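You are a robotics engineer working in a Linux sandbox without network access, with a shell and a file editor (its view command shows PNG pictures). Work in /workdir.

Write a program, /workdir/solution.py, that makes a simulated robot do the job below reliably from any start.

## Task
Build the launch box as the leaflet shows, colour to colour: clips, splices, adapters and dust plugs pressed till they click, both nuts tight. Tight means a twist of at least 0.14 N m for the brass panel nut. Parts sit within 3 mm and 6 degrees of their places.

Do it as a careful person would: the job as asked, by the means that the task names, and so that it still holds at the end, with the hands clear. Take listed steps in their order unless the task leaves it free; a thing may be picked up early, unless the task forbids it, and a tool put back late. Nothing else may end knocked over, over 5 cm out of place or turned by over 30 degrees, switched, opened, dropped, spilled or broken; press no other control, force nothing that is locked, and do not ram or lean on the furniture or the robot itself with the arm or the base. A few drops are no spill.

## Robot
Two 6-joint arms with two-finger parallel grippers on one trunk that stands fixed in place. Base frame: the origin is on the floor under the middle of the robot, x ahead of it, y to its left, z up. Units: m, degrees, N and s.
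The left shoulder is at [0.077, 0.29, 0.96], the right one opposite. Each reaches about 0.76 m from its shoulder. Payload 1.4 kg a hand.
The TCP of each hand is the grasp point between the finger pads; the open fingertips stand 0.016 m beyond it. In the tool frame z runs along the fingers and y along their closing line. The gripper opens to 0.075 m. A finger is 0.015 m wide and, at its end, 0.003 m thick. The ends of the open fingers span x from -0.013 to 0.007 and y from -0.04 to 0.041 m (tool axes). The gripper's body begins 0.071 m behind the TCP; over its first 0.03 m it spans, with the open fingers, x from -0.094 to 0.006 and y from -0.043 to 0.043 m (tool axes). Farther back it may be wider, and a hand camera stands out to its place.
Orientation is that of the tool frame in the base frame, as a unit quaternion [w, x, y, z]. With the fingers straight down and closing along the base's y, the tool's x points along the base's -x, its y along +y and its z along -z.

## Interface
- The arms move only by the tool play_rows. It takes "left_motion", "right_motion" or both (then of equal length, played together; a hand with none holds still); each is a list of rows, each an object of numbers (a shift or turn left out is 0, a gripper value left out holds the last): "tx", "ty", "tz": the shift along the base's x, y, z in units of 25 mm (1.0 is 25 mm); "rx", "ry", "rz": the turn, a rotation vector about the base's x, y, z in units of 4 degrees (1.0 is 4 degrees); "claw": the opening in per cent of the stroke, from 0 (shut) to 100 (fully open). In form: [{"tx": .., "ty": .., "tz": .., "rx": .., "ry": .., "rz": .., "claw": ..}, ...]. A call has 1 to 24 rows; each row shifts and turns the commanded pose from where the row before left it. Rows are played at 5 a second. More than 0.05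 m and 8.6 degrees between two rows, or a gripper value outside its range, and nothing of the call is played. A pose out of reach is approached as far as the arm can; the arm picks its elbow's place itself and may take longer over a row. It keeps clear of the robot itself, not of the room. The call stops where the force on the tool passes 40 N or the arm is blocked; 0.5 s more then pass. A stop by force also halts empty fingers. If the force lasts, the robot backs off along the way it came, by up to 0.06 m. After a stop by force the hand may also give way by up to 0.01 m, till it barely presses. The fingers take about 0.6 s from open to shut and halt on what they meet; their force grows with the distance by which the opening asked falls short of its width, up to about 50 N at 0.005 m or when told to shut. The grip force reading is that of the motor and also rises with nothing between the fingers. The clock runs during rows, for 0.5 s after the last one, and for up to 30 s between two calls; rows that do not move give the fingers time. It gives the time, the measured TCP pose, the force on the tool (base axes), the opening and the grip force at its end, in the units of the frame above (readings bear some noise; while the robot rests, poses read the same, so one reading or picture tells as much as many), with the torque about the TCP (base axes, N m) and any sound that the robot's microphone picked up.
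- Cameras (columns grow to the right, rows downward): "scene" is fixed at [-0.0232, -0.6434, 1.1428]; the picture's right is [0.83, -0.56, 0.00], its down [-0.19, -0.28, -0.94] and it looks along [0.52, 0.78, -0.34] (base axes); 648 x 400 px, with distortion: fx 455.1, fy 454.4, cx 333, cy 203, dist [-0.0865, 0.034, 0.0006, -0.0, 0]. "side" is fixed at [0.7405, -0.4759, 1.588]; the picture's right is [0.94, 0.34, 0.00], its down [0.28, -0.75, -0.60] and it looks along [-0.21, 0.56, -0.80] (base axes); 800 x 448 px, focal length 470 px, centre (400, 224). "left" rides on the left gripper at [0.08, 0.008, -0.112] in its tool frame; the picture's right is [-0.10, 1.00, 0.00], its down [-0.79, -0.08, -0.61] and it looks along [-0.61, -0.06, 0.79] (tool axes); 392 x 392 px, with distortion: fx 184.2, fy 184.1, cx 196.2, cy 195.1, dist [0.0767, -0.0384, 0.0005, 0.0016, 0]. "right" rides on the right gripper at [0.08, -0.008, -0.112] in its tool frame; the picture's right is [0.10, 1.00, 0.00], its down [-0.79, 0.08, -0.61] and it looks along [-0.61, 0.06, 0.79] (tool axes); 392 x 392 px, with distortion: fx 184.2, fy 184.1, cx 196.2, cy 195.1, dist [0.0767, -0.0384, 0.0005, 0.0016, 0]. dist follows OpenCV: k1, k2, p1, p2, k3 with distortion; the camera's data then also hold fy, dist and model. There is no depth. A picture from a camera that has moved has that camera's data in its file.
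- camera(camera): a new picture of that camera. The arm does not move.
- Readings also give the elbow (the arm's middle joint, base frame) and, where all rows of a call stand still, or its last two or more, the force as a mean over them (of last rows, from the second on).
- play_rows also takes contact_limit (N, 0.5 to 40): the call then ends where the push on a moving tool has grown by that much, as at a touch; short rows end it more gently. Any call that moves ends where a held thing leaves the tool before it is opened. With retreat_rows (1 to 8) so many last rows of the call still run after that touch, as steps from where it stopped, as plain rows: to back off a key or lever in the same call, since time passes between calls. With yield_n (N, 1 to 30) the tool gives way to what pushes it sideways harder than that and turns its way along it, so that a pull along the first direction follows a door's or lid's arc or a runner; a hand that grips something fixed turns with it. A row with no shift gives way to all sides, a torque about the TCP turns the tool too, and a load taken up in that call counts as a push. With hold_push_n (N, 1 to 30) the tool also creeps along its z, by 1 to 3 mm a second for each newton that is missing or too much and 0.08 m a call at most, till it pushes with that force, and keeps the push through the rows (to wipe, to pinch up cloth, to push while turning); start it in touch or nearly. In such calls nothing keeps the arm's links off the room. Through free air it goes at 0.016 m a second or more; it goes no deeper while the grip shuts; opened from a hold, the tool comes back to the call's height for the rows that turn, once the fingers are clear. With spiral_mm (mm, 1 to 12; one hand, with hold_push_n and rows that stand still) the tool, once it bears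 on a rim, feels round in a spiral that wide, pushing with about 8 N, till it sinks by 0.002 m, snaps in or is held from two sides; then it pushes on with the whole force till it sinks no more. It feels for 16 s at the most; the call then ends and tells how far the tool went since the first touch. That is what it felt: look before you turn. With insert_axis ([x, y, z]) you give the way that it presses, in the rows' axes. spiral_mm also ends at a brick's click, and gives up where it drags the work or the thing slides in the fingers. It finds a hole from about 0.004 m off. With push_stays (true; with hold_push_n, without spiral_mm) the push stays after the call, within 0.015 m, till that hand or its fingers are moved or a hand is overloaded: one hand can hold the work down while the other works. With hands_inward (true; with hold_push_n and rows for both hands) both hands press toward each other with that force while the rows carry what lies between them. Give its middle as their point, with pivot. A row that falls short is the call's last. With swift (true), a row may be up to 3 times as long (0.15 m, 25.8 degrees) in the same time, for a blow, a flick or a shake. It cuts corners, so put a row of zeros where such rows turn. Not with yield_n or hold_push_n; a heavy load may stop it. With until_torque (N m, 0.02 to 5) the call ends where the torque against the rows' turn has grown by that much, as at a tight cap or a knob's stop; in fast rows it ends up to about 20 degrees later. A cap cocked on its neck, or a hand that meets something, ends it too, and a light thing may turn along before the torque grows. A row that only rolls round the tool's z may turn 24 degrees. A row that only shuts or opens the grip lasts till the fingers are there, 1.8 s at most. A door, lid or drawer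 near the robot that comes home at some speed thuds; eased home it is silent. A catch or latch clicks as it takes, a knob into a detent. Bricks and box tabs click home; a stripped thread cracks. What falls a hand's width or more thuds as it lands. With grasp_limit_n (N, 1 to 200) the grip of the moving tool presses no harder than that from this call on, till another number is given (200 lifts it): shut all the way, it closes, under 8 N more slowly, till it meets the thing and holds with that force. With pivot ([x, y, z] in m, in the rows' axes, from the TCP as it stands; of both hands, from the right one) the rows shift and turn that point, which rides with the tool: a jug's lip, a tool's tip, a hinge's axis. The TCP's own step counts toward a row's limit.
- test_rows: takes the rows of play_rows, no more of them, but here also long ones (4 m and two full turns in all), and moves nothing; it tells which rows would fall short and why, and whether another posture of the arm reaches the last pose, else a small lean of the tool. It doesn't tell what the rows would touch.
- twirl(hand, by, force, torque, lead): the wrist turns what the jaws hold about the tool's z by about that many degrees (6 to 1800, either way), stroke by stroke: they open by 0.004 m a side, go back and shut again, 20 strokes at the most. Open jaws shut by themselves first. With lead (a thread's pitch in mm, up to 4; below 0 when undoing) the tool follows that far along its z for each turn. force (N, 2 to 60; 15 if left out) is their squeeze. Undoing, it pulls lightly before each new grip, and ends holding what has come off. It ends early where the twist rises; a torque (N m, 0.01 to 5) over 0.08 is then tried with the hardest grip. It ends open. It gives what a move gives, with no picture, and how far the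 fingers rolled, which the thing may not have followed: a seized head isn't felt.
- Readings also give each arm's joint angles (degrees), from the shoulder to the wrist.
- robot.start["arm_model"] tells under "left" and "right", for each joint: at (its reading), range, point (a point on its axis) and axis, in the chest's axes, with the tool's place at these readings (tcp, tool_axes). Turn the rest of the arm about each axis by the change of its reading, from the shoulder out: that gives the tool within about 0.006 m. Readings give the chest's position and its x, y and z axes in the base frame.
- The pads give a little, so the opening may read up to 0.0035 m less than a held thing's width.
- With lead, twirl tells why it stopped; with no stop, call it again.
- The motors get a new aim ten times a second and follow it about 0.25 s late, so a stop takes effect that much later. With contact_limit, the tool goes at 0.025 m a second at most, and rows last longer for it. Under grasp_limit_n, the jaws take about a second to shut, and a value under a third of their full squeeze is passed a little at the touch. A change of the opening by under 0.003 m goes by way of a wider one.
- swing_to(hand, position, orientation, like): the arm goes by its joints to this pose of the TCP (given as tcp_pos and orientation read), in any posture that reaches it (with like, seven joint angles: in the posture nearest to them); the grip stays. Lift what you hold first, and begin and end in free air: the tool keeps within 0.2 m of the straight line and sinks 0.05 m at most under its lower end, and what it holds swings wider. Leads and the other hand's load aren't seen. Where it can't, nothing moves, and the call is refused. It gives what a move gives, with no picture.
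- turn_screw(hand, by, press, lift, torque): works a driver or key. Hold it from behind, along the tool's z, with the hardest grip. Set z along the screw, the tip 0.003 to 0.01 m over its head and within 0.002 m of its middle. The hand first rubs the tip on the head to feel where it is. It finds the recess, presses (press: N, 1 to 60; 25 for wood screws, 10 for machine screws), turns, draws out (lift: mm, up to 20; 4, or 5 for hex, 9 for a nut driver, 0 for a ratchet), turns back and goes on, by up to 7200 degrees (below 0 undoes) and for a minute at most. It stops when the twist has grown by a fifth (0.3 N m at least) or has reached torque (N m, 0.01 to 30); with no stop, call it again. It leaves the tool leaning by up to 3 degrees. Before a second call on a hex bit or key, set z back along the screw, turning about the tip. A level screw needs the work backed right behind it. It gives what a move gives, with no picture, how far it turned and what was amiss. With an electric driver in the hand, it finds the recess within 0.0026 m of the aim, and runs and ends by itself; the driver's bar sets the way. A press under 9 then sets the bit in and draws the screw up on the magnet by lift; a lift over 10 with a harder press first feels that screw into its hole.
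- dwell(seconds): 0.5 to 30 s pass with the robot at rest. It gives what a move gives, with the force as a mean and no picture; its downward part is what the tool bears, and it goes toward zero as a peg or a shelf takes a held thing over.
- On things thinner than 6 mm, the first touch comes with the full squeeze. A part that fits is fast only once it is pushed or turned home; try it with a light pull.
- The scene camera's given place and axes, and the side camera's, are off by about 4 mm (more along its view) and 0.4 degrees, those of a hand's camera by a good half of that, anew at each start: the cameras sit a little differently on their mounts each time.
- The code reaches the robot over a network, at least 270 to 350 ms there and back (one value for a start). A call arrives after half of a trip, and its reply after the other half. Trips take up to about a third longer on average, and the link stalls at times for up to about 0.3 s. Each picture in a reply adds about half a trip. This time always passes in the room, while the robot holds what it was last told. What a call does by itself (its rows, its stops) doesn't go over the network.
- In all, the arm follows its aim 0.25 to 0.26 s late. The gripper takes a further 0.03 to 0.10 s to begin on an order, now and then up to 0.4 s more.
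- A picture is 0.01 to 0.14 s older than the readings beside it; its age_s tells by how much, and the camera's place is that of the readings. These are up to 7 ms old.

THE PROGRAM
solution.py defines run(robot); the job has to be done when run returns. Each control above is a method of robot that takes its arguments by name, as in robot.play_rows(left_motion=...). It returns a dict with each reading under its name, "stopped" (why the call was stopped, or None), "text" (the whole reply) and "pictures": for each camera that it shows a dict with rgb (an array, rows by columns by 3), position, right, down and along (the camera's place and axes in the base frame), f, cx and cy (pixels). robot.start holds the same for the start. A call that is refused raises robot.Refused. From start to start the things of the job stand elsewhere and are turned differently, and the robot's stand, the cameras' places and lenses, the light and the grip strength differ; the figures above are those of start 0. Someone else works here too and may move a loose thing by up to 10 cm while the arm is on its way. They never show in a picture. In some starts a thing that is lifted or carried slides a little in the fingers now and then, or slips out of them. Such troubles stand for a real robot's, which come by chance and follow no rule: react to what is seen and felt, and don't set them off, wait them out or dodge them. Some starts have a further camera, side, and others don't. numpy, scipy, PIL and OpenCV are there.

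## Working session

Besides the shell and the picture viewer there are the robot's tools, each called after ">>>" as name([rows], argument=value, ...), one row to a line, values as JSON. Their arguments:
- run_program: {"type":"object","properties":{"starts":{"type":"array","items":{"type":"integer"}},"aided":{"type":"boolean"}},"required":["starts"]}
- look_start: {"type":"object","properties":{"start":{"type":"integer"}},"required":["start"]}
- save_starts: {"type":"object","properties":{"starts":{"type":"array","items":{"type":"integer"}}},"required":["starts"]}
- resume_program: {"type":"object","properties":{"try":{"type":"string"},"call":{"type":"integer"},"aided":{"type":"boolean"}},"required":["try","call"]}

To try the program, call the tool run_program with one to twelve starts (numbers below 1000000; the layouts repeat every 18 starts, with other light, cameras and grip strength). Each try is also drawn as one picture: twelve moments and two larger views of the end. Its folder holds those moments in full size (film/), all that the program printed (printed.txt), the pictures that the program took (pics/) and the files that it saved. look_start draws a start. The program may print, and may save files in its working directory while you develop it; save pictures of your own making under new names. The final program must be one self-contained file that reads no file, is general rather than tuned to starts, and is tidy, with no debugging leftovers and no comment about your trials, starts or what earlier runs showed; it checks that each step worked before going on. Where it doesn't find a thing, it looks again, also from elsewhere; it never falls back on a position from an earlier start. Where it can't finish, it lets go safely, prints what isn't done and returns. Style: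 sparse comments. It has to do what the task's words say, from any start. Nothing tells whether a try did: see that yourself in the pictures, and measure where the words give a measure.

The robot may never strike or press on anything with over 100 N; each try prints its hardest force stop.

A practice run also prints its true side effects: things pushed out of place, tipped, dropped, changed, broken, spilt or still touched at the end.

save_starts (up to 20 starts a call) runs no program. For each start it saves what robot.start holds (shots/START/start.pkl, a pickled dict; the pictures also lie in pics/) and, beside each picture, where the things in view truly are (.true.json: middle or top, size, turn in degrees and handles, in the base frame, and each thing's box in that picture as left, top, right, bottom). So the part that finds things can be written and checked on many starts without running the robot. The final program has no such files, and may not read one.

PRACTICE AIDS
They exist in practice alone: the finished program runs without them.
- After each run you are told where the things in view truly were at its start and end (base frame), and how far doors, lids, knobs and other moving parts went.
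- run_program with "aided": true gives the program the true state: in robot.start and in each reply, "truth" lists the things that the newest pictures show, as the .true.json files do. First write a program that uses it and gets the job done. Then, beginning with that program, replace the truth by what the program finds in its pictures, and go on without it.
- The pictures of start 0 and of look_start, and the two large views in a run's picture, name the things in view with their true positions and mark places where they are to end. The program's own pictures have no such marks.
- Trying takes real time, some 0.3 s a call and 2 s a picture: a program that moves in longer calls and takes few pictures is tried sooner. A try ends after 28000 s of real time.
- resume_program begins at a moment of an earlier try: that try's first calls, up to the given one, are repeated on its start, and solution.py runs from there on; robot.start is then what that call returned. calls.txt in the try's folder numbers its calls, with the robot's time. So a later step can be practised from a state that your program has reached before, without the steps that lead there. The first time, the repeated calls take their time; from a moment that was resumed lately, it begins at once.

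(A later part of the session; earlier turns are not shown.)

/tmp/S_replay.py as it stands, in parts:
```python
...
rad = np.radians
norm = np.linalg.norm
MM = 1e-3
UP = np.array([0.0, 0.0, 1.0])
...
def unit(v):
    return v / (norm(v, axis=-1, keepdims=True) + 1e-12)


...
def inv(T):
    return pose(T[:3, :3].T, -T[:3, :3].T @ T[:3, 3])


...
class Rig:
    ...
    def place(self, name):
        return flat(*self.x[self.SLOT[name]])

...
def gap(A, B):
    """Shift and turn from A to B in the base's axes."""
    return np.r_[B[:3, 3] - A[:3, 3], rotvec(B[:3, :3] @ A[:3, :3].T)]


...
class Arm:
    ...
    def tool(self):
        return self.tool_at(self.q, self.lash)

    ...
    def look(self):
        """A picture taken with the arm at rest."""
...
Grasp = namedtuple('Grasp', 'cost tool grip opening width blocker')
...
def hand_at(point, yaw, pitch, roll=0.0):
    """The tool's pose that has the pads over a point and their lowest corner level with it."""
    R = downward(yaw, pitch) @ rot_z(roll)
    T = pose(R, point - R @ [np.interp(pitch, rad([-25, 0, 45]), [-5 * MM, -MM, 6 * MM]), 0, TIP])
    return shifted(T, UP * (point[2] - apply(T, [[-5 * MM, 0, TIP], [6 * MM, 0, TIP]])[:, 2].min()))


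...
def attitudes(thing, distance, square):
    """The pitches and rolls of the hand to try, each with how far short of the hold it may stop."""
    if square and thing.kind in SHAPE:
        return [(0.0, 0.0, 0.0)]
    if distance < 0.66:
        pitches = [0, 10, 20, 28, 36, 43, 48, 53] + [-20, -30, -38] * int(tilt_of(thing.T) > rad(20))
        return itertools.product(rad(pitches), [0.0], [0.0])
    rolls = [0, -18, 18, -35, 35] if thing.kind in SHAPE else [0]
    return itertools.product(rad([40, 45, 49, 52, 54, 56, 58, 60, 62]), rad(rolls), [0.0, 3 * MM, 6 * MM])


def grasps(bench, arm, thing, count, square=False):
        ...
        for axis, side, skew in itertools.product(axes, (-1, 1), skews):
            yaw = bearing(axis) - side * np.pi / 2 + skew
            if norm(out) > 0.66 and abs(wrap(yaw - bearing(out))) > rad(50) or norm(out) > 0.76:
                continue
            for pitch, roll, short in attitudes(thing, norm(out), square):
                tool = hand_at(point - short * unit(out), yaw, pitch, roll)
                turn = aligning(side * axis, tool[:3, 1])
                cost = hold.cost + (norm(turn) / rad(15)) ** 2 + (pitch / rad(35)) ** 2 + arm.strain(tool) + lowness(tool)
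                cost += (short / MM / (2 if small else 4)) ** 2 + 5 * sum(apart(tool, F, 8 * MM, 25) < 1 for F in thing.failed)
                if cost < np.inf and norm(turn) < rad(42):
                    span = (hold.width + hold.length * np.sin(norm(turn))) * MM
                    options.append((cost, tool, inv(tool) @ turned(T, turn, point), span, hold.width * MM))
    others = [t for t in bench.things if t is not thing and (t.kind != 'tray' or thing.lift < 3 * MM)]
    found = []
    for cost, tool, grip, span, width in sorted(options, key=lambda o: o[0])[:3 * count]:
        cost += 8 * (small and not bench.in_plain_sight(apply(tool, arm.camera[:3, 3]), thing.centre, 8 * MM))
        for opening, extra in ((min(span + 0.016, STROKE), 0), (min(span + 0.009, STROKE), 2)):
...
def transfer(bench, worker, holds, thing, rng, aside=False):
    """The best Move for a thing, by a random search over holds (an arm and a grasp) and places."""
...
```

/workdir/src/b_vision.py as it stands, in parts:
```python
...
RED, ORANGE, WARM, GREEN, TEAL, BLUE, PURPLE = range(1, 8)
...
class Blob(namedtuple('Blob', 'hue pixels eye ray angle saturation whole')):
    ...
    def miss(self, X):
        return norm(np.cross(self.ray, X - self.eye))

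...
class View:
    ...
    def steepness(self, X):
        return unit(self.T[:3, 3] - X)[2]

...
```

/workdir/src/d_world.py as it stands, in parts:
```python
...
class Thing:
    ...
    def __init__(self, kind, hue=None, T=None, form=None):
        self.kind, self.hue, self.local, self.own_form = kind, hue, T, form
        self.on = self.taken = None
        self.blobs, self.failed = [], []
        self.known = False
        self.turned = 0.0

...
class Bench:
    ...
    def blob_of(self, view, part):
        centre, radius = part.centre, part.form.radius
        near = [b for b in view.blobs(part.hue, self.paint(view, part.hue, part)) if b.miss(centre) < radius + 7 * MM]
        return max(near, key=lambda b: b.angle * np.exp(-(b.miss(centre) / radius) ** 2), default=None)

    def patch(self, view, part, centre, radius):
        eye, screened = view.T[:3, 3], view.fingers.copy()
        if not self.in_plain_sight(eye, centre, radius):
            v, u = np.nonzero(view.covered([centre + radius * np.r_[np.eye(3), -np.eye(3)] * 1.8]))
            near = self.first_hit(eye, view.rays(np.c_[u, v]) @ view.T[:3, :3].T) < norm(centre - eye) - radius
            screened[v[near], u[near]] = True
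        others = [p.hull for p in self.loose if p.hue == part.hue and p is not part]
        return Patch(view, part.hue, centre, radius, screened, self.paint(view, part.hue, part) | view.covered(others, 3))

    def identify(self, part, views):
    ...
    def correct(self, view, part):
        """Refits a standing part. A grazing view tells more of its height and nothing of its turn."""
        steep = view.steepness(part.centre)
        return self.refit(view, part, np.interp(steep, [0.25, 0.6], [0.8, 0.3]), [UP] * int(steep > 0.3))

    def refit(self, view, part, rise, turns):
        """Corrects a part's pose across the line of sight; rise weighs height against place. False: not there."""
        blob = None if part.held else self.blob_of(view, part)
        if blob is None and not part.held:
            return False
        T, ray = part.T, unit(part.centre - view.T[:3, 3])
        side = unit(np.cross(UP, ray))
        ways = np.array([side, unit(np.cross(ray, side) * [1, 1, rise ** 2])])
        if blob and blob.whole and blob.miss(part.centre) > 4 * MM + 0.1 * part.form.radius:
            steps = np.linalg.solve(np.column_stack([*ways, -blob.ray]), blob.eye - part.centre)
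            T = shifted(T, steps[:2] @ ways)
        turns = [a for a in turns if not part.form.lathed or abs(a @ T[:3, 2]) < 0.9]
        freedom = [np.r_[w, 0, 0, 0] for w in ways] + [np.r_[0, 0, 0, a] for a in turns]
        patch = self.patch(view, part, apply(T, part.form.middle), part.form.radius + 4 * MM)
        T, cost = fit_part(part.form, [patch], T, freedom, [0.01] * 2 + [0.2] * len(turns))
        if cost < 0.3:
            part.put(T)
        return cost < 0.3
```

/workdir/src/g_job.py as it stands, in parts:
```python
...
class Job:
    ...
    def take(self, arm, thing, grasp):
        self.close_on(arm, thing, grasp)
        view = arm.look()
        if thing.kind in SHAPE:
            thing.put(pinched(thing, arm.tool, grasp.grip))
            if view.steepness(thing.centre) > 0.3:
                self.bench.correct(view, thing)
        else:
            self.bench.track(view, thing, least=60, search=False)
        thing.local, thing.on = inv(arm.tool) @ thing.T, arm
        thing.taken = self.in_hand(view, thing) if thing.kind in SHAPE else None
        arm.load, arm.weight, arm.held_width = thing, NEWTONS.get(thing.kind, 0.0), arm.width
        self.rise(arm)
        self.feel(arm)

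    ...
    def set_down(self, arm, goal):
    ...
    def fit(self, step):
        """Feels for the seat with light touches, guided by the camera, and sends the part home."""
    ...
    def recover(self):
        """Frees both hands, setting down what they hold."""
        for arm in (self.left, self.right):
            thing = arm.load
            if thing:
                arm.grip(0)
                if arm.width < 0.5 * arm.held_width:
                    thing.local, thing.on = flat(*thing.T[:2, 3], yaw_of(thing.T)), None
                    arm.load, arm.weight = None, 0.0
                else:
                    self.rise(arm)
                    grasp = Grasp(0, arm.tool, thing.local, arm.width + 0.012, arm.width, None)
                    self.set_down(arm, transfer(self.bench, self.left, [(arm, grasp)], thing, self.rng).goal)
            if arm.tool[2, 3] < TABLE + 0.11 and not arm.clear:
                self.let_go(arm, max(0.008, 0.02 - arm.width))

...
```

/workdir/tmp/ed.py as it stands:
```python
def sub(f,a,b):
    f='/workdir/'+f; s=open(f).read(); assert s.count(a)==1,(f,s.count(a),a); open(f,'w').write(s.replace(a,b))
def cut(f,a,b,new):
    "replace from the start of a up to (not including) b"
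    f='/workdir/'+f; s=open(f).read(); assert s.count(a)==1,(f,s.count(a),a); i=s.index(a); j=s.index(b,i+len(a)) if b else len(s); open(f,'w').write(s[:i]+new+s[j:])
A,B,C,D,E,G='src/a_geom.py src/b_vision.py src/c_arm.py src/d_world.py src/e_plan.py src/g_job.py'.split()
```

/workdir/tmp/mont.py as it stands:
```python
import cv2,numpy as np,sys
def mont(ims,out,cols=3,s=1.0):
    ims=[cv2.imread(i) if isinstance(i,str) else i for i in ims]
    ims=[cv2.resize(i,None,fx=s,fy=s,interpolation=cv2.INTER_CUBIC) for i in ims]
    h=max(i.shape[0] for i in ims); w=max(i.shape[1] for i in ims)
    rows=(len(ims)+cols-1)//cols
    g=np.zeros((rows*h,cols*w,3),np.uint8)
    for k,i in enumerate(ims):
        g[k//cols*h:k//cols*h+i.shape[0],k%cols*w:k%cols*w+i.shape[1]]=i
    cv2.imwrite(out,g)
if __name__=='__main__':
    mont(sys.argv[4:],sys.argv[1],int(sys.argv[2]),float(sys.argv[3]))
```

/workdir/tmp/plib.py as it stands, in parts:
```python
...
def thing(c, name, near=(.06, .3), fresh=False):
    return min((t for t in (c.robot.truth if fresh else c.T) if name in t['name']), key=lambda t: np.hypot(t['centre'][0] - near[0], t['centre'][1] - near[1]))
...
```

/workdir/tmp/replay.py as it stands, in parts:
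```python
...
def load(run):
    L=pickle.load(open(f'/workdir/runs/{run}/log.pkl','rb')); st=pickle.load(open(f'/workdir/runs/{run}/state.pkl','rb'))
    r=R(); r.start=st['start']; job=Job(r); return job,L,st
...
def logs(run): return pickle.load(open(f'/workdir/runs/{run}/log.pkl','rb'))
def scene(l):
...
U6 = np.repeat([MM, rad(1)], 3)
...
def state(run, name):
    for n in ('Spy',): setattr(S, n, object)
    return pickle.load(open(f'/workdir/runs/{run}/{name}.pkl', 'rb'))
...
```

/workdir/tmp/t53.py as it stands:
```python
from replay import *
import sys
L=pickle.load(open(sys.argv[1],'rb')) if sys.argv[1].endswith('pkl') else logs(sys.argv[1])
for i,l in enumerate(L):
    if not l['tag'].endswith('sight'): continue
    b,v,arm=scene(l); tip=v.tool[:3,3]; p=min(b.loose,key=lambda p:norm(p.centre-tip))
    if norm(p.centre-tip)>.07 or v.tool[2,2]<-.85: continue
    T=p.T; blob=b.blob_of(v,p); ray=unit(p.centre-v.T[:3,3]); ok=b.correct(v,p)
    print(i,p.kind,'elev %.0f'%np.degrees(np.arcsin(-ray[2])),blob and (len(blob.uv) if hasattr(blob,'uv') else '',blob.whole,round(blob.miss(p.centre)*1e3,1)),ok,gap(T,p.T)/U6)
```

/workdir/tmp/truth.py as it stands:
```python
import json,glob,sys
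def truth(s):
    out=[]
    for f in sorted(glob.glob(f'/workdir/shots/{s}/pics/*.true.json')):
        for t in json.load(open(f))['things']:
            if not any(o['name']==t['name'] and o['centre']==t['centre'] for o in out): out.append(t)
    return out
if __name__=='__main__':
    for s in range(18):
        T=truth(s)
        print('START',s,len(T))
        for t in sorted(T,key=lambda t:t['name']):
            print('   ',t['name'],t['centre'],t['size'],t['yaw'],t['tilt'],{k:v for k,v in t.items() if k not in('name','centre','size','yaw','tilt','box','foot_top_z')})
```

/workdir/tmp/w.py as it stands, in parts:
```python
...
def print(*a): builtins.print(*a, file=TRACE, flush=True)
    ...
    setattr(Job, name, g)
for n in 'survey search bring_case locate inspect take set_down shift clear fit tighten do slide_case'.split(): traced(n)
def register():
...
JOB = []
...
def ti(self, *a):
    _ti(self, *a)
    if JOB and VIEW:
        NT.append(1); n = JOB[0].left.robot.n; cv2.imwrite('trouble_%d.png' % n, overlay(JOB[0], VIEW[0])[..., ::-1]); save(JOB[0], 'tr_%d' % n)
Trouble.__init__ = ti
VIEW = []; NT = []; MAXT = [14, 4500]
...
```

```bash
cd /workdir; sed -i "s/for n in 'survey search bring_case/for n in 'survey bring_case/" tmp/w.py; for s in 9 27 14 0 11; do echo == $s; grep -v " search $" runs/030_start$s/trace.txt | tail -n +4 | cut -c1-150; done
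```

```text
== 9
  192 #133 bring_case 
  192 #133  locate case/None(555,174,0.0 y-91 t0)
  207 #137  shift case/None(555,175,0.0 y-91 t0)
  207 #137   clear place/None(442,307,0.0 y89 t0) case/None(555,175,0.0 y-91 t0)
  207 #137    inspect plug/5(402,269,0.0 y0 t0)
              -> True plug/5(403,268,0.0 y62 t0)
  233 #159    shift plug/5(403,268,0.0 y62 t0)
  233 #159     take left plug/5(403,268,0.0 y62 t0) G(c0.1 p0 o22)
               -> width 5.0 grip [-0.93 -0.    1.12  0.   -0.24 -0.  ]
  264 #184     set_down left 
  276 #191    inspect splice/7(455,233,0.0 y78 t0)
              -> True splice/7(453,233,0.0 y78 t0)
  291 #204    shift splice/7(453,233,0.0 y78 t0)
  291 #204     take left splice/7(453,233,0.0 y78 t0) G(c1.9 p0 o22)
               -> width 5.3 grip [ 1.53  0.05  1.69  0.   -0.46 -0.24]
  336 #243     set_down left 
  349 #253   take left case/None(555,175,0.0 y-91 t0) G(c0.3 p10 o19)
             -> width 2.6 grip [-0.47 -0.15  2.66  0.03 -0.03  0.01]
  382 #284   set_down left 
  404 #298   locate case/None(445,308,0.0 y89 t0)
  415 #309  locate case/None(446,311,0.0 y90 t0)
  426 #320 inspect plug/3(732,10,-2.0 y0 t0)
           -> True plug/3(728,12,0.0 y56 t0)
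FAR 0.727 [('beige dust plug', [0.727, 0.005, 0.75], 0)]
  436 #328 shift plug/3(728,12,0.0 y56 t0)
  436 #328  take left plug/3(728,12,0.0 y56 t0) G(c16.6 p58 o30)
Trying again: the plug is not where it was.
  454 #342 inspect plug/3(728,12,0.0 y56 t0)
           -> True plug/3(728,12,0.0 y55 t0)
FAR 0.728 [('beige dust plug', [0.727, 0.005, 0.75], 0)]
  460 #348 shift plug/3(728,12,0.0 y55 t0)
  460 #348  take left plug/3(728,12,0.0 y55 t0) G(c16.4 p58 o30)
Trying again: the plug is not where it was.
  470 #353 inspect plug/3(728,12,0.0 y55 t0)
           -> True plug/3(727,12,0.0 y58 t0)
FAR 0.726 [('beige dust plug', [0.727, 0.005, 0.75], 0)]
  482 #365 shift plug/3(727,12,0.0 y58 t0)
  482 #365  take left plug/3(727,12,0.0 y58 t0) G(c15.4 p56 o31)
Trying again: the plug is not where it was.
  513 #391 inspect plug/3(729,13,1.0 y49 t0)
           -> True plug/3(731,11,0.0 y53 t0)
FAR 0.731 [('beige dust plug', [0.727, 0.005, 0.75], 0)]
  529 #406 shift plug/3(731,11,0.0 y53 t0)
  529 #406  take left plug/3(731,11,0.0 y53 t0) G(c18.8 p58 o30)
Trying again: the plug is not where it was.
  537 #411 inspect plug/3(731,11,0.0 y53 t0)
           -> True plug/3(728,12,0.0 y52 t0)
FAR 0.728 [('beige dust plug', [0.727, 0.005, 0.75], 0)]
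  551 #424 shift plug/3(728,12,0.0 y52 t0)
  551 #424  take left plug/3(728,12,0.0 y52 t0) G(c14.6 p58 o30)
Trying again: the plug is not where it was.
  559 #429 inspect plug/3(728,12,0.0 y52 t0)
ENOUGH
END t 559 calls 429 cpu 29 pics 74
== 27
  195 #148 bring_case 
  195 #148  locate case/None(555,174,0.0 y-91 t0)
  210 #152  shift case/None(555,174,0.0 y-91 t0)
  210 #152   clear place/None(459,305,0.0 y-91 t0) case/None(555,174,0.0 y-91 t0)
  210 #152    inspect plug/5(401,268,-0.8 y0 t0)
              -> True plug/5(403,267,0.0 y62 t0)
  226 #165    shift plug/5(403,267,0.0 y62 t0)
  226 #165     take left plug/5(403,267,0.0 y62 t0) G(c0.1 p0 o22)
               -> width 5.2 grip [ 0.07 -0.    1.01  0.    0.19  0.  ]
  243 #177     set_down left 
  256 #185    inspect splice/7(454,233,0.0 y78 t0)
              -> True splice/7(453,234,0.0 y78 t0)
  262 #189    shift splice/7(453,234,0.0 y78 t0)
  262 #189     take left splice/7(453,234,0.0 y78 t0) G(c1.0 p20 o22)
               -> width 5.2 grip [1.85 0.68 1.4  0.   0.13 0.93]
  303 #228     set_down left 
  326 #247   take left case/None(555,174,0.0 y-91 t0) G(c0.3 p10 o19)
             -> width 2.6 grip [-0.32  0.45  1.15 -0.26  0.19  0.01]
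  346 #265   set_down left 
  360 #275   locate case/None(457,305,0.0 y-90 t0)
  362 #277  locate case/None(456,305,0.0 y-90 t0)
  367 #283 inspect plug/3(732,10,-1.0 y0 t0)
           -> True plug/3(729,12,0.0 y55 t0)
FAR 0.728 [('beige dust plug', [0.727, 0.005, 0.75], 0)]
  390 #305 shift plug/3(729,12,0.0 y55 t0)
  390 #305  take left plug/3(729,12,0.0 y55 t0) G(c17.7 p58 o30)
Trying again: the plug is not where it was.
  410 #322 inspect adapter/3(675,-112,-0.5 y0 t0)
           -> True adapter/3(675,-112,0.0 y10 t0)
FAR 0.643 [('beige panel adapter', [0.671, -0.117, 0.753], 0)]
  428 #329 shift adapter/3(675,-112,0.0 y10 t0)
  428 #329  take right adapter/3(675,-112,0.0 y10 t0) G(c2.2 p43 o27)
            -> width 10.4 grip [ 2.83  0.31  3.12 -0.03 -1.06  2.67]
  452 #350  set_down right 
  464 #358 inspect plug/3(684,82,-6.1 y0 t0)
           -> True plug/3(684,83,0.0 y63 t103)
FAR 0.661 [('beige dust plug', [0.681, 0.078, 0.745], 102)]
  482 #366 shift plug/3(684,83,0.0 y63 t103)
  482 #366  take left plug/3(684,83,0.0 y63 t103) G(c9.0 p53 o30)
Trying again: the fingers have missed the plug.
  520 #399 inspect plug/3(683,83,-1.3 y63 t103)
           -> True plug/3(694,89,0.0 y120 t103)
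FAR 0.668 [('beige dust plug', [0.691, 0.083, 0.745], 102)]
  536 #412 shift plug/3(694,89,0.0 y120 t103)
  536 #412  take left plug/3(694,89,0.0 y120 t103) G(c7.9 p54 o29)
            -> width 11.0 grip [ 0.   -0.93  1.98  0.98 -0.   -0.  ]
  574 #446  set_down left 
  598 #465 inspect nut/3(472,9,1.1 y0 t0)
           -> True nut/3(472,9,0.0 y4 t0)
FAR 0.505 [('brass panel nut', [0.468, 0.005, 0.749], 0)]
  624 #490 inspect plug/4(735,-80,0.4 y0 t0)
ENOUGH
END t 624 calls 490 cpu 27 pics 79
== 14
  167 #112 bring_case 
  167 #112  locate case/None(553,153,0.0 y-90 t0)
  182 #116  shift case/None(552,153,0.0 y-90 t0)
  182 #116   clear place/None(466,249,0.0 y-106 t0) case/None(552,153,0.0 y-90 t0)
  182 #116    inspect clip/1(428,220,-0.1 y0 t0)
              -> True clip/1(430,219,0.0 y2 t0)
  189 #120    shift clip/1(430,219,0.0 y2 t0)
  189 #120     take left clip/1(430,219,0.0 y2 t0) G(c0.1 p0 o40)
               -> width 22.9 grip [ 0.54  0.86  2.38 -0.71 -1.58  4.03]
  216 #144     set_down left 
  233 #155   take left case/None(552,153,0.0 y-90 t0) G(c0.3 p0 o19)
             -> width 2.8 grip [ 0.52  0.46  0.44  0.39 -0.08  0.26]
  251 #170   set_down left 
  264 #180   locate case/None(465,249,0.0 y-106 t0)
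  266 #182  locate case/None(462,250,0.0 y-106 t0)
  268 #184 inspect splice/7(691,27,-1.5 y0 t0)
           -> True splice/7(693,27,0.0 y44 t0)
FAR 0.689 [('mechanical splice', [0.688, 0.028, 0.743], 0)]
  274 #188 shift splice/7(693,27,0.0 y44 t0)
  274 #188  take left splice/7(693,27,0.0 y44 t0) G(c8.8 p52 o55)
Trying again: the fingers have missed the splice.
  299 #206 inspect splice/7(691,27,-2.0 y44 t0)
           -> True splice/7(711,30,0.0 y17 t0)
FAR 0.705 [('mechanical splice', [0.709, 0.029, 0.744], 0)]
  303 #210 shift splice/7(711,30,0.0 y17 t0)
  303 #210  take left splice/7(711,30,0.0 y17 t0) G(c13.8 p54 o35)
Trying again: the fingers have missed the splice.
  331 #229 inspect splice/7(710,29,-1.2 y17 t0)
           -> True splice/7(713,28,0.0 y17 t0)
FAR 0.707 [('mechanical splice', [0.709, 0.029, 0.744], 0)]
  340 #235 shift splice/7(713,28,0.0 y17 t0)
  340 #235  take left splice/7(713,28,0.0 y17 t0) G(c19.6 p54 o35)
            -> width 4.0 grip [-1.18  0.   -2.91  0.    1.45  0.  ]
  368 #255  set_down left 
  392 #273 inspect splice/7(412,573,0.0 y12 t0)
           -> True splice/7(415,573,0.0 y12 t0)
FAR 0.448 [('mechanical splice', [0.411, 0.572, 0.744], 0)]
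  405 #282 inspect adapter/5(692,-77,-1.0 y0 t0)
           -> True adapter/5(693,-76,0.0 y56 t0)
FAR 0.671 []
  417 #288 shift adapter/5(693,-76,0.0 y56 t0)
  417 #288  take right adapter/5(693,-76,0.0 y56 t0) G(c3.4 p49 o30)
            -> width 10.5 grip [-1.17 -0.   -0.36  0.   -1.18 -0.  ]
  441 #309  set_down right 
  456 #320 inspect adapter/5(507,95,0.0 y56 t0)
           -> True adapter/5(507,94,0.0 y55 t0)
FAR 0.493 []
END t 473 calls 328 cpu 22 pics 74
== 0
  186 #135 bring_case 
  186 #135  locate case/None(593,83,0.0 y-80 t0)
  211 #148  shift case/None(593,82,0.0 y-80 t0)
  211 #148   clear place/None(468,323,0.0 y-81 t0) case/None(593,82,0.0 y-80 t0)
  211 #148    inspect spool/3(393,321,-3.0 y0 t0)
              -> True spool/3(395,319,0.0 y-5 t0)
  221 #154    shift spool/3(395,319,0.0 y-5 t0)
  221 #154     take left spool/3(395,319,0.0 y-5 t0) G(c0.1 p0 o72)
Trying again: the spool is not where it was.
  231 #159 bring_case 
  231 #159  locate case/None(593,82,0.0 y-80 t0)
  234 #161  shift case/None(593,83,0.0 y-80 t0)
  234 #161   clear place/None(467,328,0.0 y-72 t0) case/None(593,83,0.0 y-80 t0)
  234 #161    inspect spool/3(395,319,0.0 y-5 t0)
              -> False spool/3(395,319,0.0 y-5 t0)
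  244 #165    inspect spool/3(421,366,0.4 y0 t0)
              -> True spool/3(422,366,0.0 y0 t0)
  250 #169    shift spool/3(422,366,0.0 y0 t0)
  250 #169     take left spool/3(422,366,0.0 y0 t0) G(c0.2 p0 o72)
               -> width 55.2 grip [ 0.26  0.27  0.9   0.32 -1.01 -1.54]
  298 #211     set_down left 
  324 #230    locate panel/None(590,350,0.0 y-135 t0)
  331 #236    shift panel/None(589,350,0.0 y-135 t0)
  331 #236     clear place/None(566,527,0.0 y-64 t0) panel/None(589,350,0.0 y-135 t0)
  331 #236     take left panel/None(589,350,0.0 y-135 t0) G(c3.4 p36 o75)
               -> width 65.4 grip [-0.54 -0.01 -2.05  0.35  0.1   0.36]
  352 #252     set_down left 
  370 #266     locate panel/None(566,527,0.0 y-64 t0)
  372 #268   take left case/None(593,83,0.0 y-80 t0) G(c0.9 p20 o19)
             -> width 2.7 grip [-0.55  0.57 -0.67  0.19  0.17  0.11]
  403 #292   set_down left 
  420 #304   locate case/None(467,329,0.0 y-72 t0)
  423 #306  locate case/None(467,328,0.0 y-72 t0)
  434 #317 inspect plug/3(709,5,3.0 y0 t0)
           -> True adapter/3(707,4,0.0 y84 t0)
FAR 0.711 [('beige panel adapter', [0.7, 0.007, 0.753], 0)]
  444 #325 shift adapter/3(707,4,0.0 y84 t0)
  444 #325  take right adapter/3(707,4,0.0 y84 t0) G(c7.1 p56 o32)
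            -> width 12.3 grip [ 0.    1.29 -1.36  0.23  0.   -0.  ]
  480 #347  set_down right 
  494 #355 inspect adapter/3(403,106,0.0 y121 t0)
           -> True adapter/3(400,104,0.0 y120 t0)
FAR 0.392 [('beige panel adapter', [0.393, 0.105, 0.753], 0)]
  515 #364 inspect adapter/6(713,-75,-0.4 y0 t0)
           -> True adapter/6(715,-73,0.0 y54 t0)
FAR 0.693 [('blue panel adapter', [0.708, -0.075, 0.753], 0)]
  529 #370 shift adapter/6(715,-73,0.0 y54 t0)
  529 #370  take right adapter/6(715,-73,0.0 y54 t0) G(c5.4 p52 o30)
            -> width 10.5 grip [-1.4   0.    2.22  0.   -0.26  0.  ]
  563 #399  set_down right 
  581 #412 inspect adapter/6(458,180,0.0 y26 t0)
           -> True adapter/6(458,183,0.0 y26 t0)
FAR 0.415 [('blue panel adapter', [0.451, 0.182, 0.753], 0)]
END t 616 calls 436 cpu 27 pics 77
== 11
  235 #168 bring_case 
  235 #168  locate case/None(552,118,0.0 y-89 t0)
  253 #176  shift case/None(551,117,0.0 y-89 t0)
  253 #176   clear place/None(431,285,0.0 y87 t0) case/None(551,117,0.0 y-89 t0)
  253 #176    inspect spool/3(438,332,7.3 y0 t0)
              -> True spool/3(440,332,0.0 y-3 t0)
  262 #180    shift spool/3(440,332,0.0 y-3 t0)
  262 #180     take left spool/3(440,332,0.0 y-3 t0) G(c0.1 p0 o72)
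               -> width 54.9 grip [ 0.16  0.39 -0.03 -0.11 -0.28  0.59]
  283 #196     set_down left 
  295 #203    inspect splice/7(411,244,-0.8 y0 t0)
              -> True splice/7(412,244,0.0 y3 t0)
  311 #216    shift splice/7(412,244,0.0 y3 t0)
  311 #216     take left splice/7(412,244,0.0 y3 t0) G(c0.2 p10 o22)
               -> width 5.3 grip [ 2.23  0.13  3.17 -0.01 -1.38  1.09]
  327 #228     set_down left 
  341 #236   take left case/None(551,117,0.0 y-89 t0) G(c0.3 p0 o19)
             -> width 2.9 grip [ 0.02  0.16 -0.02 -0.04  0.25  0.15]
  362 #253   set_down left 
  392 #276   locate case/None(433,285,0.0 y87 t0)
  404 #287  locate case/None(433,284,0.0 y87 t0)
  405 #289 inspect clip/1(707,73,0.8 y0 t0)
           -> True clip/1(708,70,0.0 y-4 t0)
FAR 0.688 [('hub clip', [0.71, 0.063, 0.746], 0)]
  432 #311 shift clip/1(708,70,0.0 y-4 t0)
  432 #311  take left clip/1(708,70,0.0 y-4 t0) G(c3.4 p52 o40)
            -> width 22.7 grip [-0.84  0.5  -0.91 -0.38  0.29 -0.36]
  469 #344  set_down left 
  486 #357 inspect clip/1(480,140,0.0 y44 t0)
           -> True clip/1(479,140,0.0 y1 t0)
FAR 0.449 [('hub clip', [0.483, 0.134, 0.746], 0)]
  508 #375 inspect plug/4(697,-115,1.0 y0 t0)
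           -> True plug/4(698,-114,0.0 y-2 t0)
FAR 0.665 [('green dust plug', [0.699, -0.124, 0.75], 0)]
  523 #382 shift plug/4(698,-114,0.0 y-2 t0)
  523 #382  take right plug/4(698,-114,0.0 y-2 t0) G(c3.0 p49 o22)
            -> width 9.8 grip [-0.15 -0.    2.58  0.   -0.1  -0.  ]
  551 #403  set_down right 
  574 #422 inspect plug/4(511,84,0.0 y48 t0)
           -> True plug/4(511,84,0.0 y49 t0)
FAR 0.500 [('green dust plug', [0.514, 0.078, 0.75], 0)]
  605 #440 inspect adapter/6(681,-70,0.0 y34 t0)
ENOUGH
END t 605 calls 440 cpu 23 pics 77
```

```bash
cd /workdir/tmp && cat t39.py; python3 t53.py 030_start9; python3 t53.py 030_start27; python3 t53.py 030_start14
```

```text
from replay import *
from mont import mont
ims=[]
for a in sys.argv[3:]:
    run,ii=a.split(':'); L=logs(run)
    for i in ii.split(','):
        l=L[int(i)]; b,v,arm=scene(l); k=int(sys.argv[2]); im=overlay(b,v,k); im=im[:300*k] if k<3 else im[110*k:230*k,136*k:256*k]; im=im.copy(); cv2.putText(im,f"{run[3:]}:{i} {l['tag']}",(3,14),0,.5,(255,255,255),1); ims.append(im)
mont(ims,'/workdir/tmp/a.png',int(sys.argv[1]))
60 plug elev 18 ('', True, np.float64(1.2)) False [0. 0. 0. 0. 0. 0.]
63 plug elev 18 ('', True, np.float64(1.3)) False [0. 0. 0. 0. 0. 0.]
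66 plug elev 20 ('', True, np.float64(0.1)) True [ 1.64  0.37  0.97  0.    0.   -9.5 ]
67 plug elev 14 ('', True, np.float64(1.3)) False [0. 0. 0. 0. 0. 0.]
70 plug elev 18 ('', True, np.float64(0.4)) False [0. 0. 0. 0. 0. 0.]
73 plug elev 18 ('', True, np.float64(1.1)) False [0. 0. 0. 0. 0. 0.]
60 plug elev 17 None False [0. 0. 0. 0. 0. 0.]
63 adapter elev 29 ('', True, np.float64(0.9)) True [-0.79 -0.09 -0.31  0.    0.    0.14]
64 adapter elev 21 ('', True, np.float64(1.2)) True [-0.08 -0.01 -0.09  0.    0.    1.21]
69 plug elev 15 ('', True, np.float64(0.3)) True [-0.53  0.44 -1.33  0.    0.    0.  ]
70 plug elev 8 ('', True, np.float64(0.7)) False [0. 0. 0. 0. 0. 0.]
73 plug elev 15 ('', True, np.float64(0.7)) True [-0.13 -0.96 -0.7   0.    0.    0.  ]
74 plug elev 6 ('', True, np.float64(0.7)) False [0. 0. 0. 0. 0. 0.]
52 splice elev 17 ('', True, np.float64(0.4)) True [-1.3   0.12 -1.96  0.    0.    0.  ]
53 splice elev 9 ('', True, np.float64(6.8)) False [0. 0. 0. 0. 0. 0.]
56 splice elev 16 ('', True, np.float64(3.1)) True [-0.9  -0.92 -1.25  0.    0.    0.  ]
57 splice elev 8 ('', True, np.float64(10.1)) False [0. 0. 0. 0. 0. 0.]
60 splice elev 15 ('', True, np.float64(3.0)) True [-0.97 -0.3  -2.03  0.    0.    0.  ]
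61 splice elev 6 ('', True, np.float64(10.8)) False [0. 0. 0. 0. 0. 0.]
68 adapter elev 26 ('', True, np.float64(0.6)) True [-2.69 -0.5  -1.12  0.    0.   -2.56]
69 adapter elev 15 ('', True, np.float64(2.0)) True [ 0.88 -0.58  0.27  0.    0.    0.  ]
```

```bash
cd /workdir/tmp && python3 t39.py 4 3 030_start9:60,66,67 030_start27:69,70 030_start14:52,53,57
```

```text
(no output)
```

View /workdir/tmp/a.png

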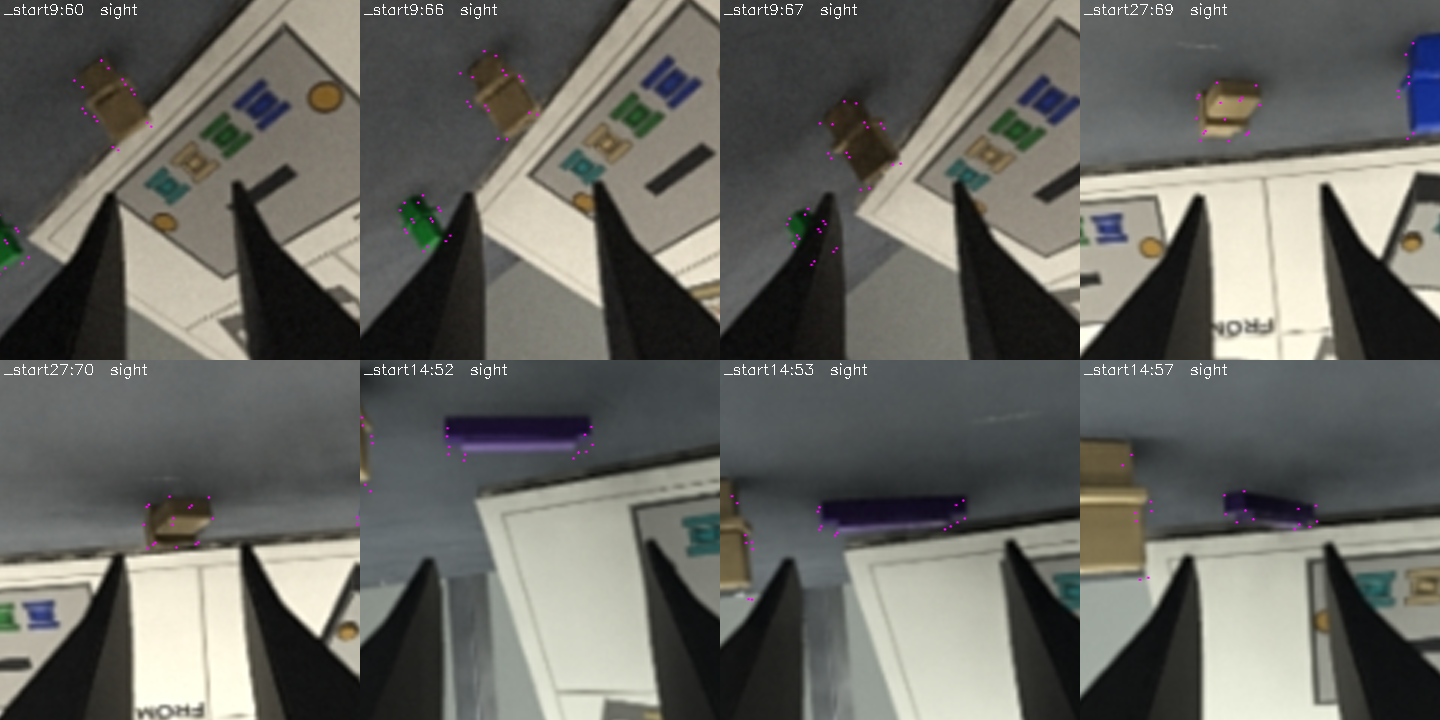

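```bash
cd /workdir/tmp && python3 - <<'P'
from ed import *
sub(D,'''        others = [p.hull for p in self.loose if p.hue == part.hue and p is not part]
''','''        others = [p.hull for p in self.loose if p.hue == part.hue and p is not part]
        others += [t.hull for t in self.fixtures if t.kind == 'leaflet' and part.hue == WARM]
''')
sub(D,'''        steep = view.steepness(part.centre)
        return self.refit(view, part, np.interp(steep, [0.25, 0.6], [0.8, 0.3]), [UP] * int(steep > 0.3))
''','''        steep, blob = view.steepness(part.centre), self.blob_of(view, part)
        rise, turns = np.interp(steep, [0.25, 0.6], [0.8, 0.3]), [UP] * int(steep > 0.36)
        return blob is not None and (self.refit(view, part, rise, turns, blob) or steep < 0.45 and blob.miss(part.centre) < 3 * MM)
''')
sub(D,'''    def refit(self, view, part, rise, turns):
        """Corrects a part's pose across the line of sight; rise weighs height against place. False: not there."""
        blob = None if part.held else self.blob_of(view, part)
        if blob is None and not part.held:
            return False
''','''    def refit(self, view, part, rise, turns, blob=None):
        """Corrects a part's pose across the line of sight; rise weighs height against place. False: no fit."""
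''')
sub(D,'''        """Refits a standing part. A grazing view tells more of its height and nothing of its turn."""
''','''        """Refits a standing part; False if it is not there. A grazing view tells its height, not its turn."""
''')
sub(E,"np.interp(pitch, rad([-25, 0, 45]), [-5 * MM, -MM, 6 * MM])","np.interp(pitch, rad([-25, 0, 20, 55]), [-5, -1, 2, 11]) * MM")
sub(E,"[0.0, 3 * MM, 6 * MM])","np.arange(4) * 3 * MM)")
sub(E,"(short / MM / (2 if small else 4)) ** 2","(short / MM / (2.7 if small else 5)) ** 2")
sub(D,"        self.on = self.taken = None\n","        self.on = self.taken = self.origin = None\n")
sub(G,"        thing.local, thing.on = inv(arm.tool) @ thing.T, arm\n","        thing.origin, thing.local, thing.on = thing.T, inv(arm.tool) @ thing.T, arm\n")
sub(G,'''                    grasp = Grasp(0, arm.tool, thing.local, arm.width + 0.012, arm.width, None)
                    self.set_down(arm, transfer(self.bench, self.left, [(arm, grasp)], thing, self.rng).goal)
''','''                    goal, grasp = thing.origin, Grasp(0, arm.tool, thing.local, arm.width + 0.012, arm.width, None)
                    with contextlib.suppress(Trouble):
                        goal = transfer(self.bench, self.left, [(arm, grasp)], thing, self.rng).goal
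                    self.set_down(arm, goal)
''')
sub('tmp/w.py','''    if JOB and VIEW:
''','''    if JOB and VIEW and sys._getframe(1).f_code.co_name not in ('transfer',):
        if 'fingers' in a[0] or 'slipped' in a[0] or 'go in' in a[0]: JOB[0].active.look()
''')
P
cat > t53.py <<'E'
from replay import *
import sys
L=pickle.load(open(sys.argv[1],'rb')) if sys.argv[1].endswith('pkl') else logs(sys.argv[1])
import glob
fx=state(sys.argv[1],glob.glob(f'/workdir/runs/{sys.argv[1]}/st_*')[0].split('/')[-1][:-4]).bench.fixtures
for i,l in enumerate(L):
    if not l['tag'].endswith('sight'): continue
    b,v,arm=scene(l); b.fixtures=fx; tip=v.tool[:3,3]; p=min(b.loose,key=lambda p:norm(p.centre-tip))
    if norm(p.centre-tip)>.07 or v.tool[2,2]<-.85: continue
    T=p.T; blob=b.blob_of(v,p); ray=unit(p.centre-v.T[:3,3]); ok=b.correct(v,p)
    print(i,p.kind,'elev %.0f'%np.degrees(np.arcsin(-ray[2])),blob and (blob.whole,round(blob.miss(p.centre)*1e3,1)),ok,gap(T,p.T)/U6)
E
python3 t53.py 030_start9; python3 t53.py 030_start27;  python3 t52.py | cut -c1-150
```

```text
60 plug elev 18 (True, np.float64(0.5)) True [ 0.36  1.23 -0.79  0.    0.    0.  ]
63 plug elev 18 (True, np.float64(0.4)) True [0.79 0.7  0.25 0.   0.   0.  ]
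66 plug elev 20 (True, np.float64(0.2)) True [1.7  0.33 1.06 0.   0.   0.  ]
67 plug elev 14 (True, np.float64(1.3)) True [0. 0. 0. 0. 0. 0.]
70 plug elev 18 (True, np.float64(0.4)) True [-0.34  0.19 -0.63  0.    0.    0.  ]
73 plug elev 18 (True, np.float64(0.7)) True [ 0.54  0.87 -0.34  0.    0.    0.  ]
60 plug elev 17 None False [0. 0. 0. 0. 0. 0.]
63 adapter elev 29 (True, np.float64(0.9)) True [-0.79 -0.09 -0.31  0.    0.    0.14]
64 adapter elev 21 (True, np.float64(1.0)) True [-0.19 -0.15 -0.25  0.    0.    0.  ]
69 plug elev 15 (True, np.float64(0.3)) True [-0.53  0.44 -1.33  0.    0.    0.  ]
70 plug elev 8 (True, np.float64(0.7)) True [0. 0. 0. 0. 0. 0.]
73 plug elev 15 (True, np.float64(0.7)) True [-0.12 -0.97 -0.69  0.    0.    0.  ]
74 plug elev 6 (True, np.float64(0.7)) True [0. 0. 0. 0. 0. 0.]
028_start0/st_104 adapter 0.710 80 right c8.1/8.9 p58 tilt15 w13 o32 [27. 81. 37.  4. 14. 28.] [ 56.  59.  81. -14.  18.  14.] low 4.6 t 0.5 0.1
028_start0/st_104 adapter 0.689 40 right c5.0/5.8 p52 tilt0 w11 o31 [ 16.  78.  38.  13. -15. -12.] [57. 59. 77. -6. 19. 16.] low 24.0 t 0.4 0.1
028_start9/st_147 plug 0.731 7 left c22.4/24.3 p58 tilt29 w11 o30 [-27.  90.  22.  10.  -4.  35.] [-39.  37. 117.  22. -53. -83.] low 5.7 t 0.2 0.2
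028_start9/st_147 plug 0.710 28 right c8.2/8.7 p56 tilt-28 w6 o27 [ 17.  81.  38.   9. -19. -51.] [55. 53. 89. -9.  3.  0.] low 11.2 t 0.3 0.1
028_start9/st_147 panel 0.708 6 left c11.6/14.5 p58 tilt0 w65 o75 [18. 84. 31.  8. 16. 13.] [ 30.  47. 109. -28. -30. -19.] low 7.0 t 0.0 1.5
028_start11/st_165 clip 0.686 38 left c3.3/5.0 p52 tilt0 w24 o40 [-17.  76.  44.   5.  16.  10.] [ 51.  34. 127. -15.  45.  48.] low 11.0 t 0.5 0.3
028_start11/st_165 adapter 0.650 13 left c3.7/5.1 p48 tilt0 w11 o31 [-11.  71.  50.  14.  28.  24.] [-27.  29. 132. -21. -30. -37.] low 34.6 t 0.1 0.3
028_start11/st_165 plug 0.665 40 right c3.5/4.2 p49 tilt0 w6 o22 [20. 77. 40. 18. 21. 17.] [ 48.  63.  69.   2. -13. -13.] low 28.0 t 0.3 0.1
028_start11/st_165 adapter 0.663 80 right c2.8/4.9 p52 tilt0 w11 o27 [18. 71. 55.  4. -7. -8.] [ 46.  68.  60.   2. -10.  -9.] low 24.0 t 0.6 0.1
028_start14/st_101 plug 0.660 11 left c2.6/3.9 p48 tilt0 w6 o22 [-8. 72. 49. 13.  3.  1.] [ 48.  32. 127. -13.  35.  38.] low 30.6 t 0.0 0.2
028_start14/st_101 splice 0.688 38 left c8.6/10.4 p52 tilt0 w38 o55 [-21.  82.  35.  14.   9.   5.] [ 46.  35. 131. -27.  33.  30.] low 9.5 t 1.0 0.1
028_start14/st_101 adapter 0.670 40 right c2.8/3.7 p49 tilt0 w11 o27 [23. 72. 48. 11. 16. 18.] [ 51.  49.  95. -14. -14.  -9.] low 32.0 t 0.4 0.1
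```

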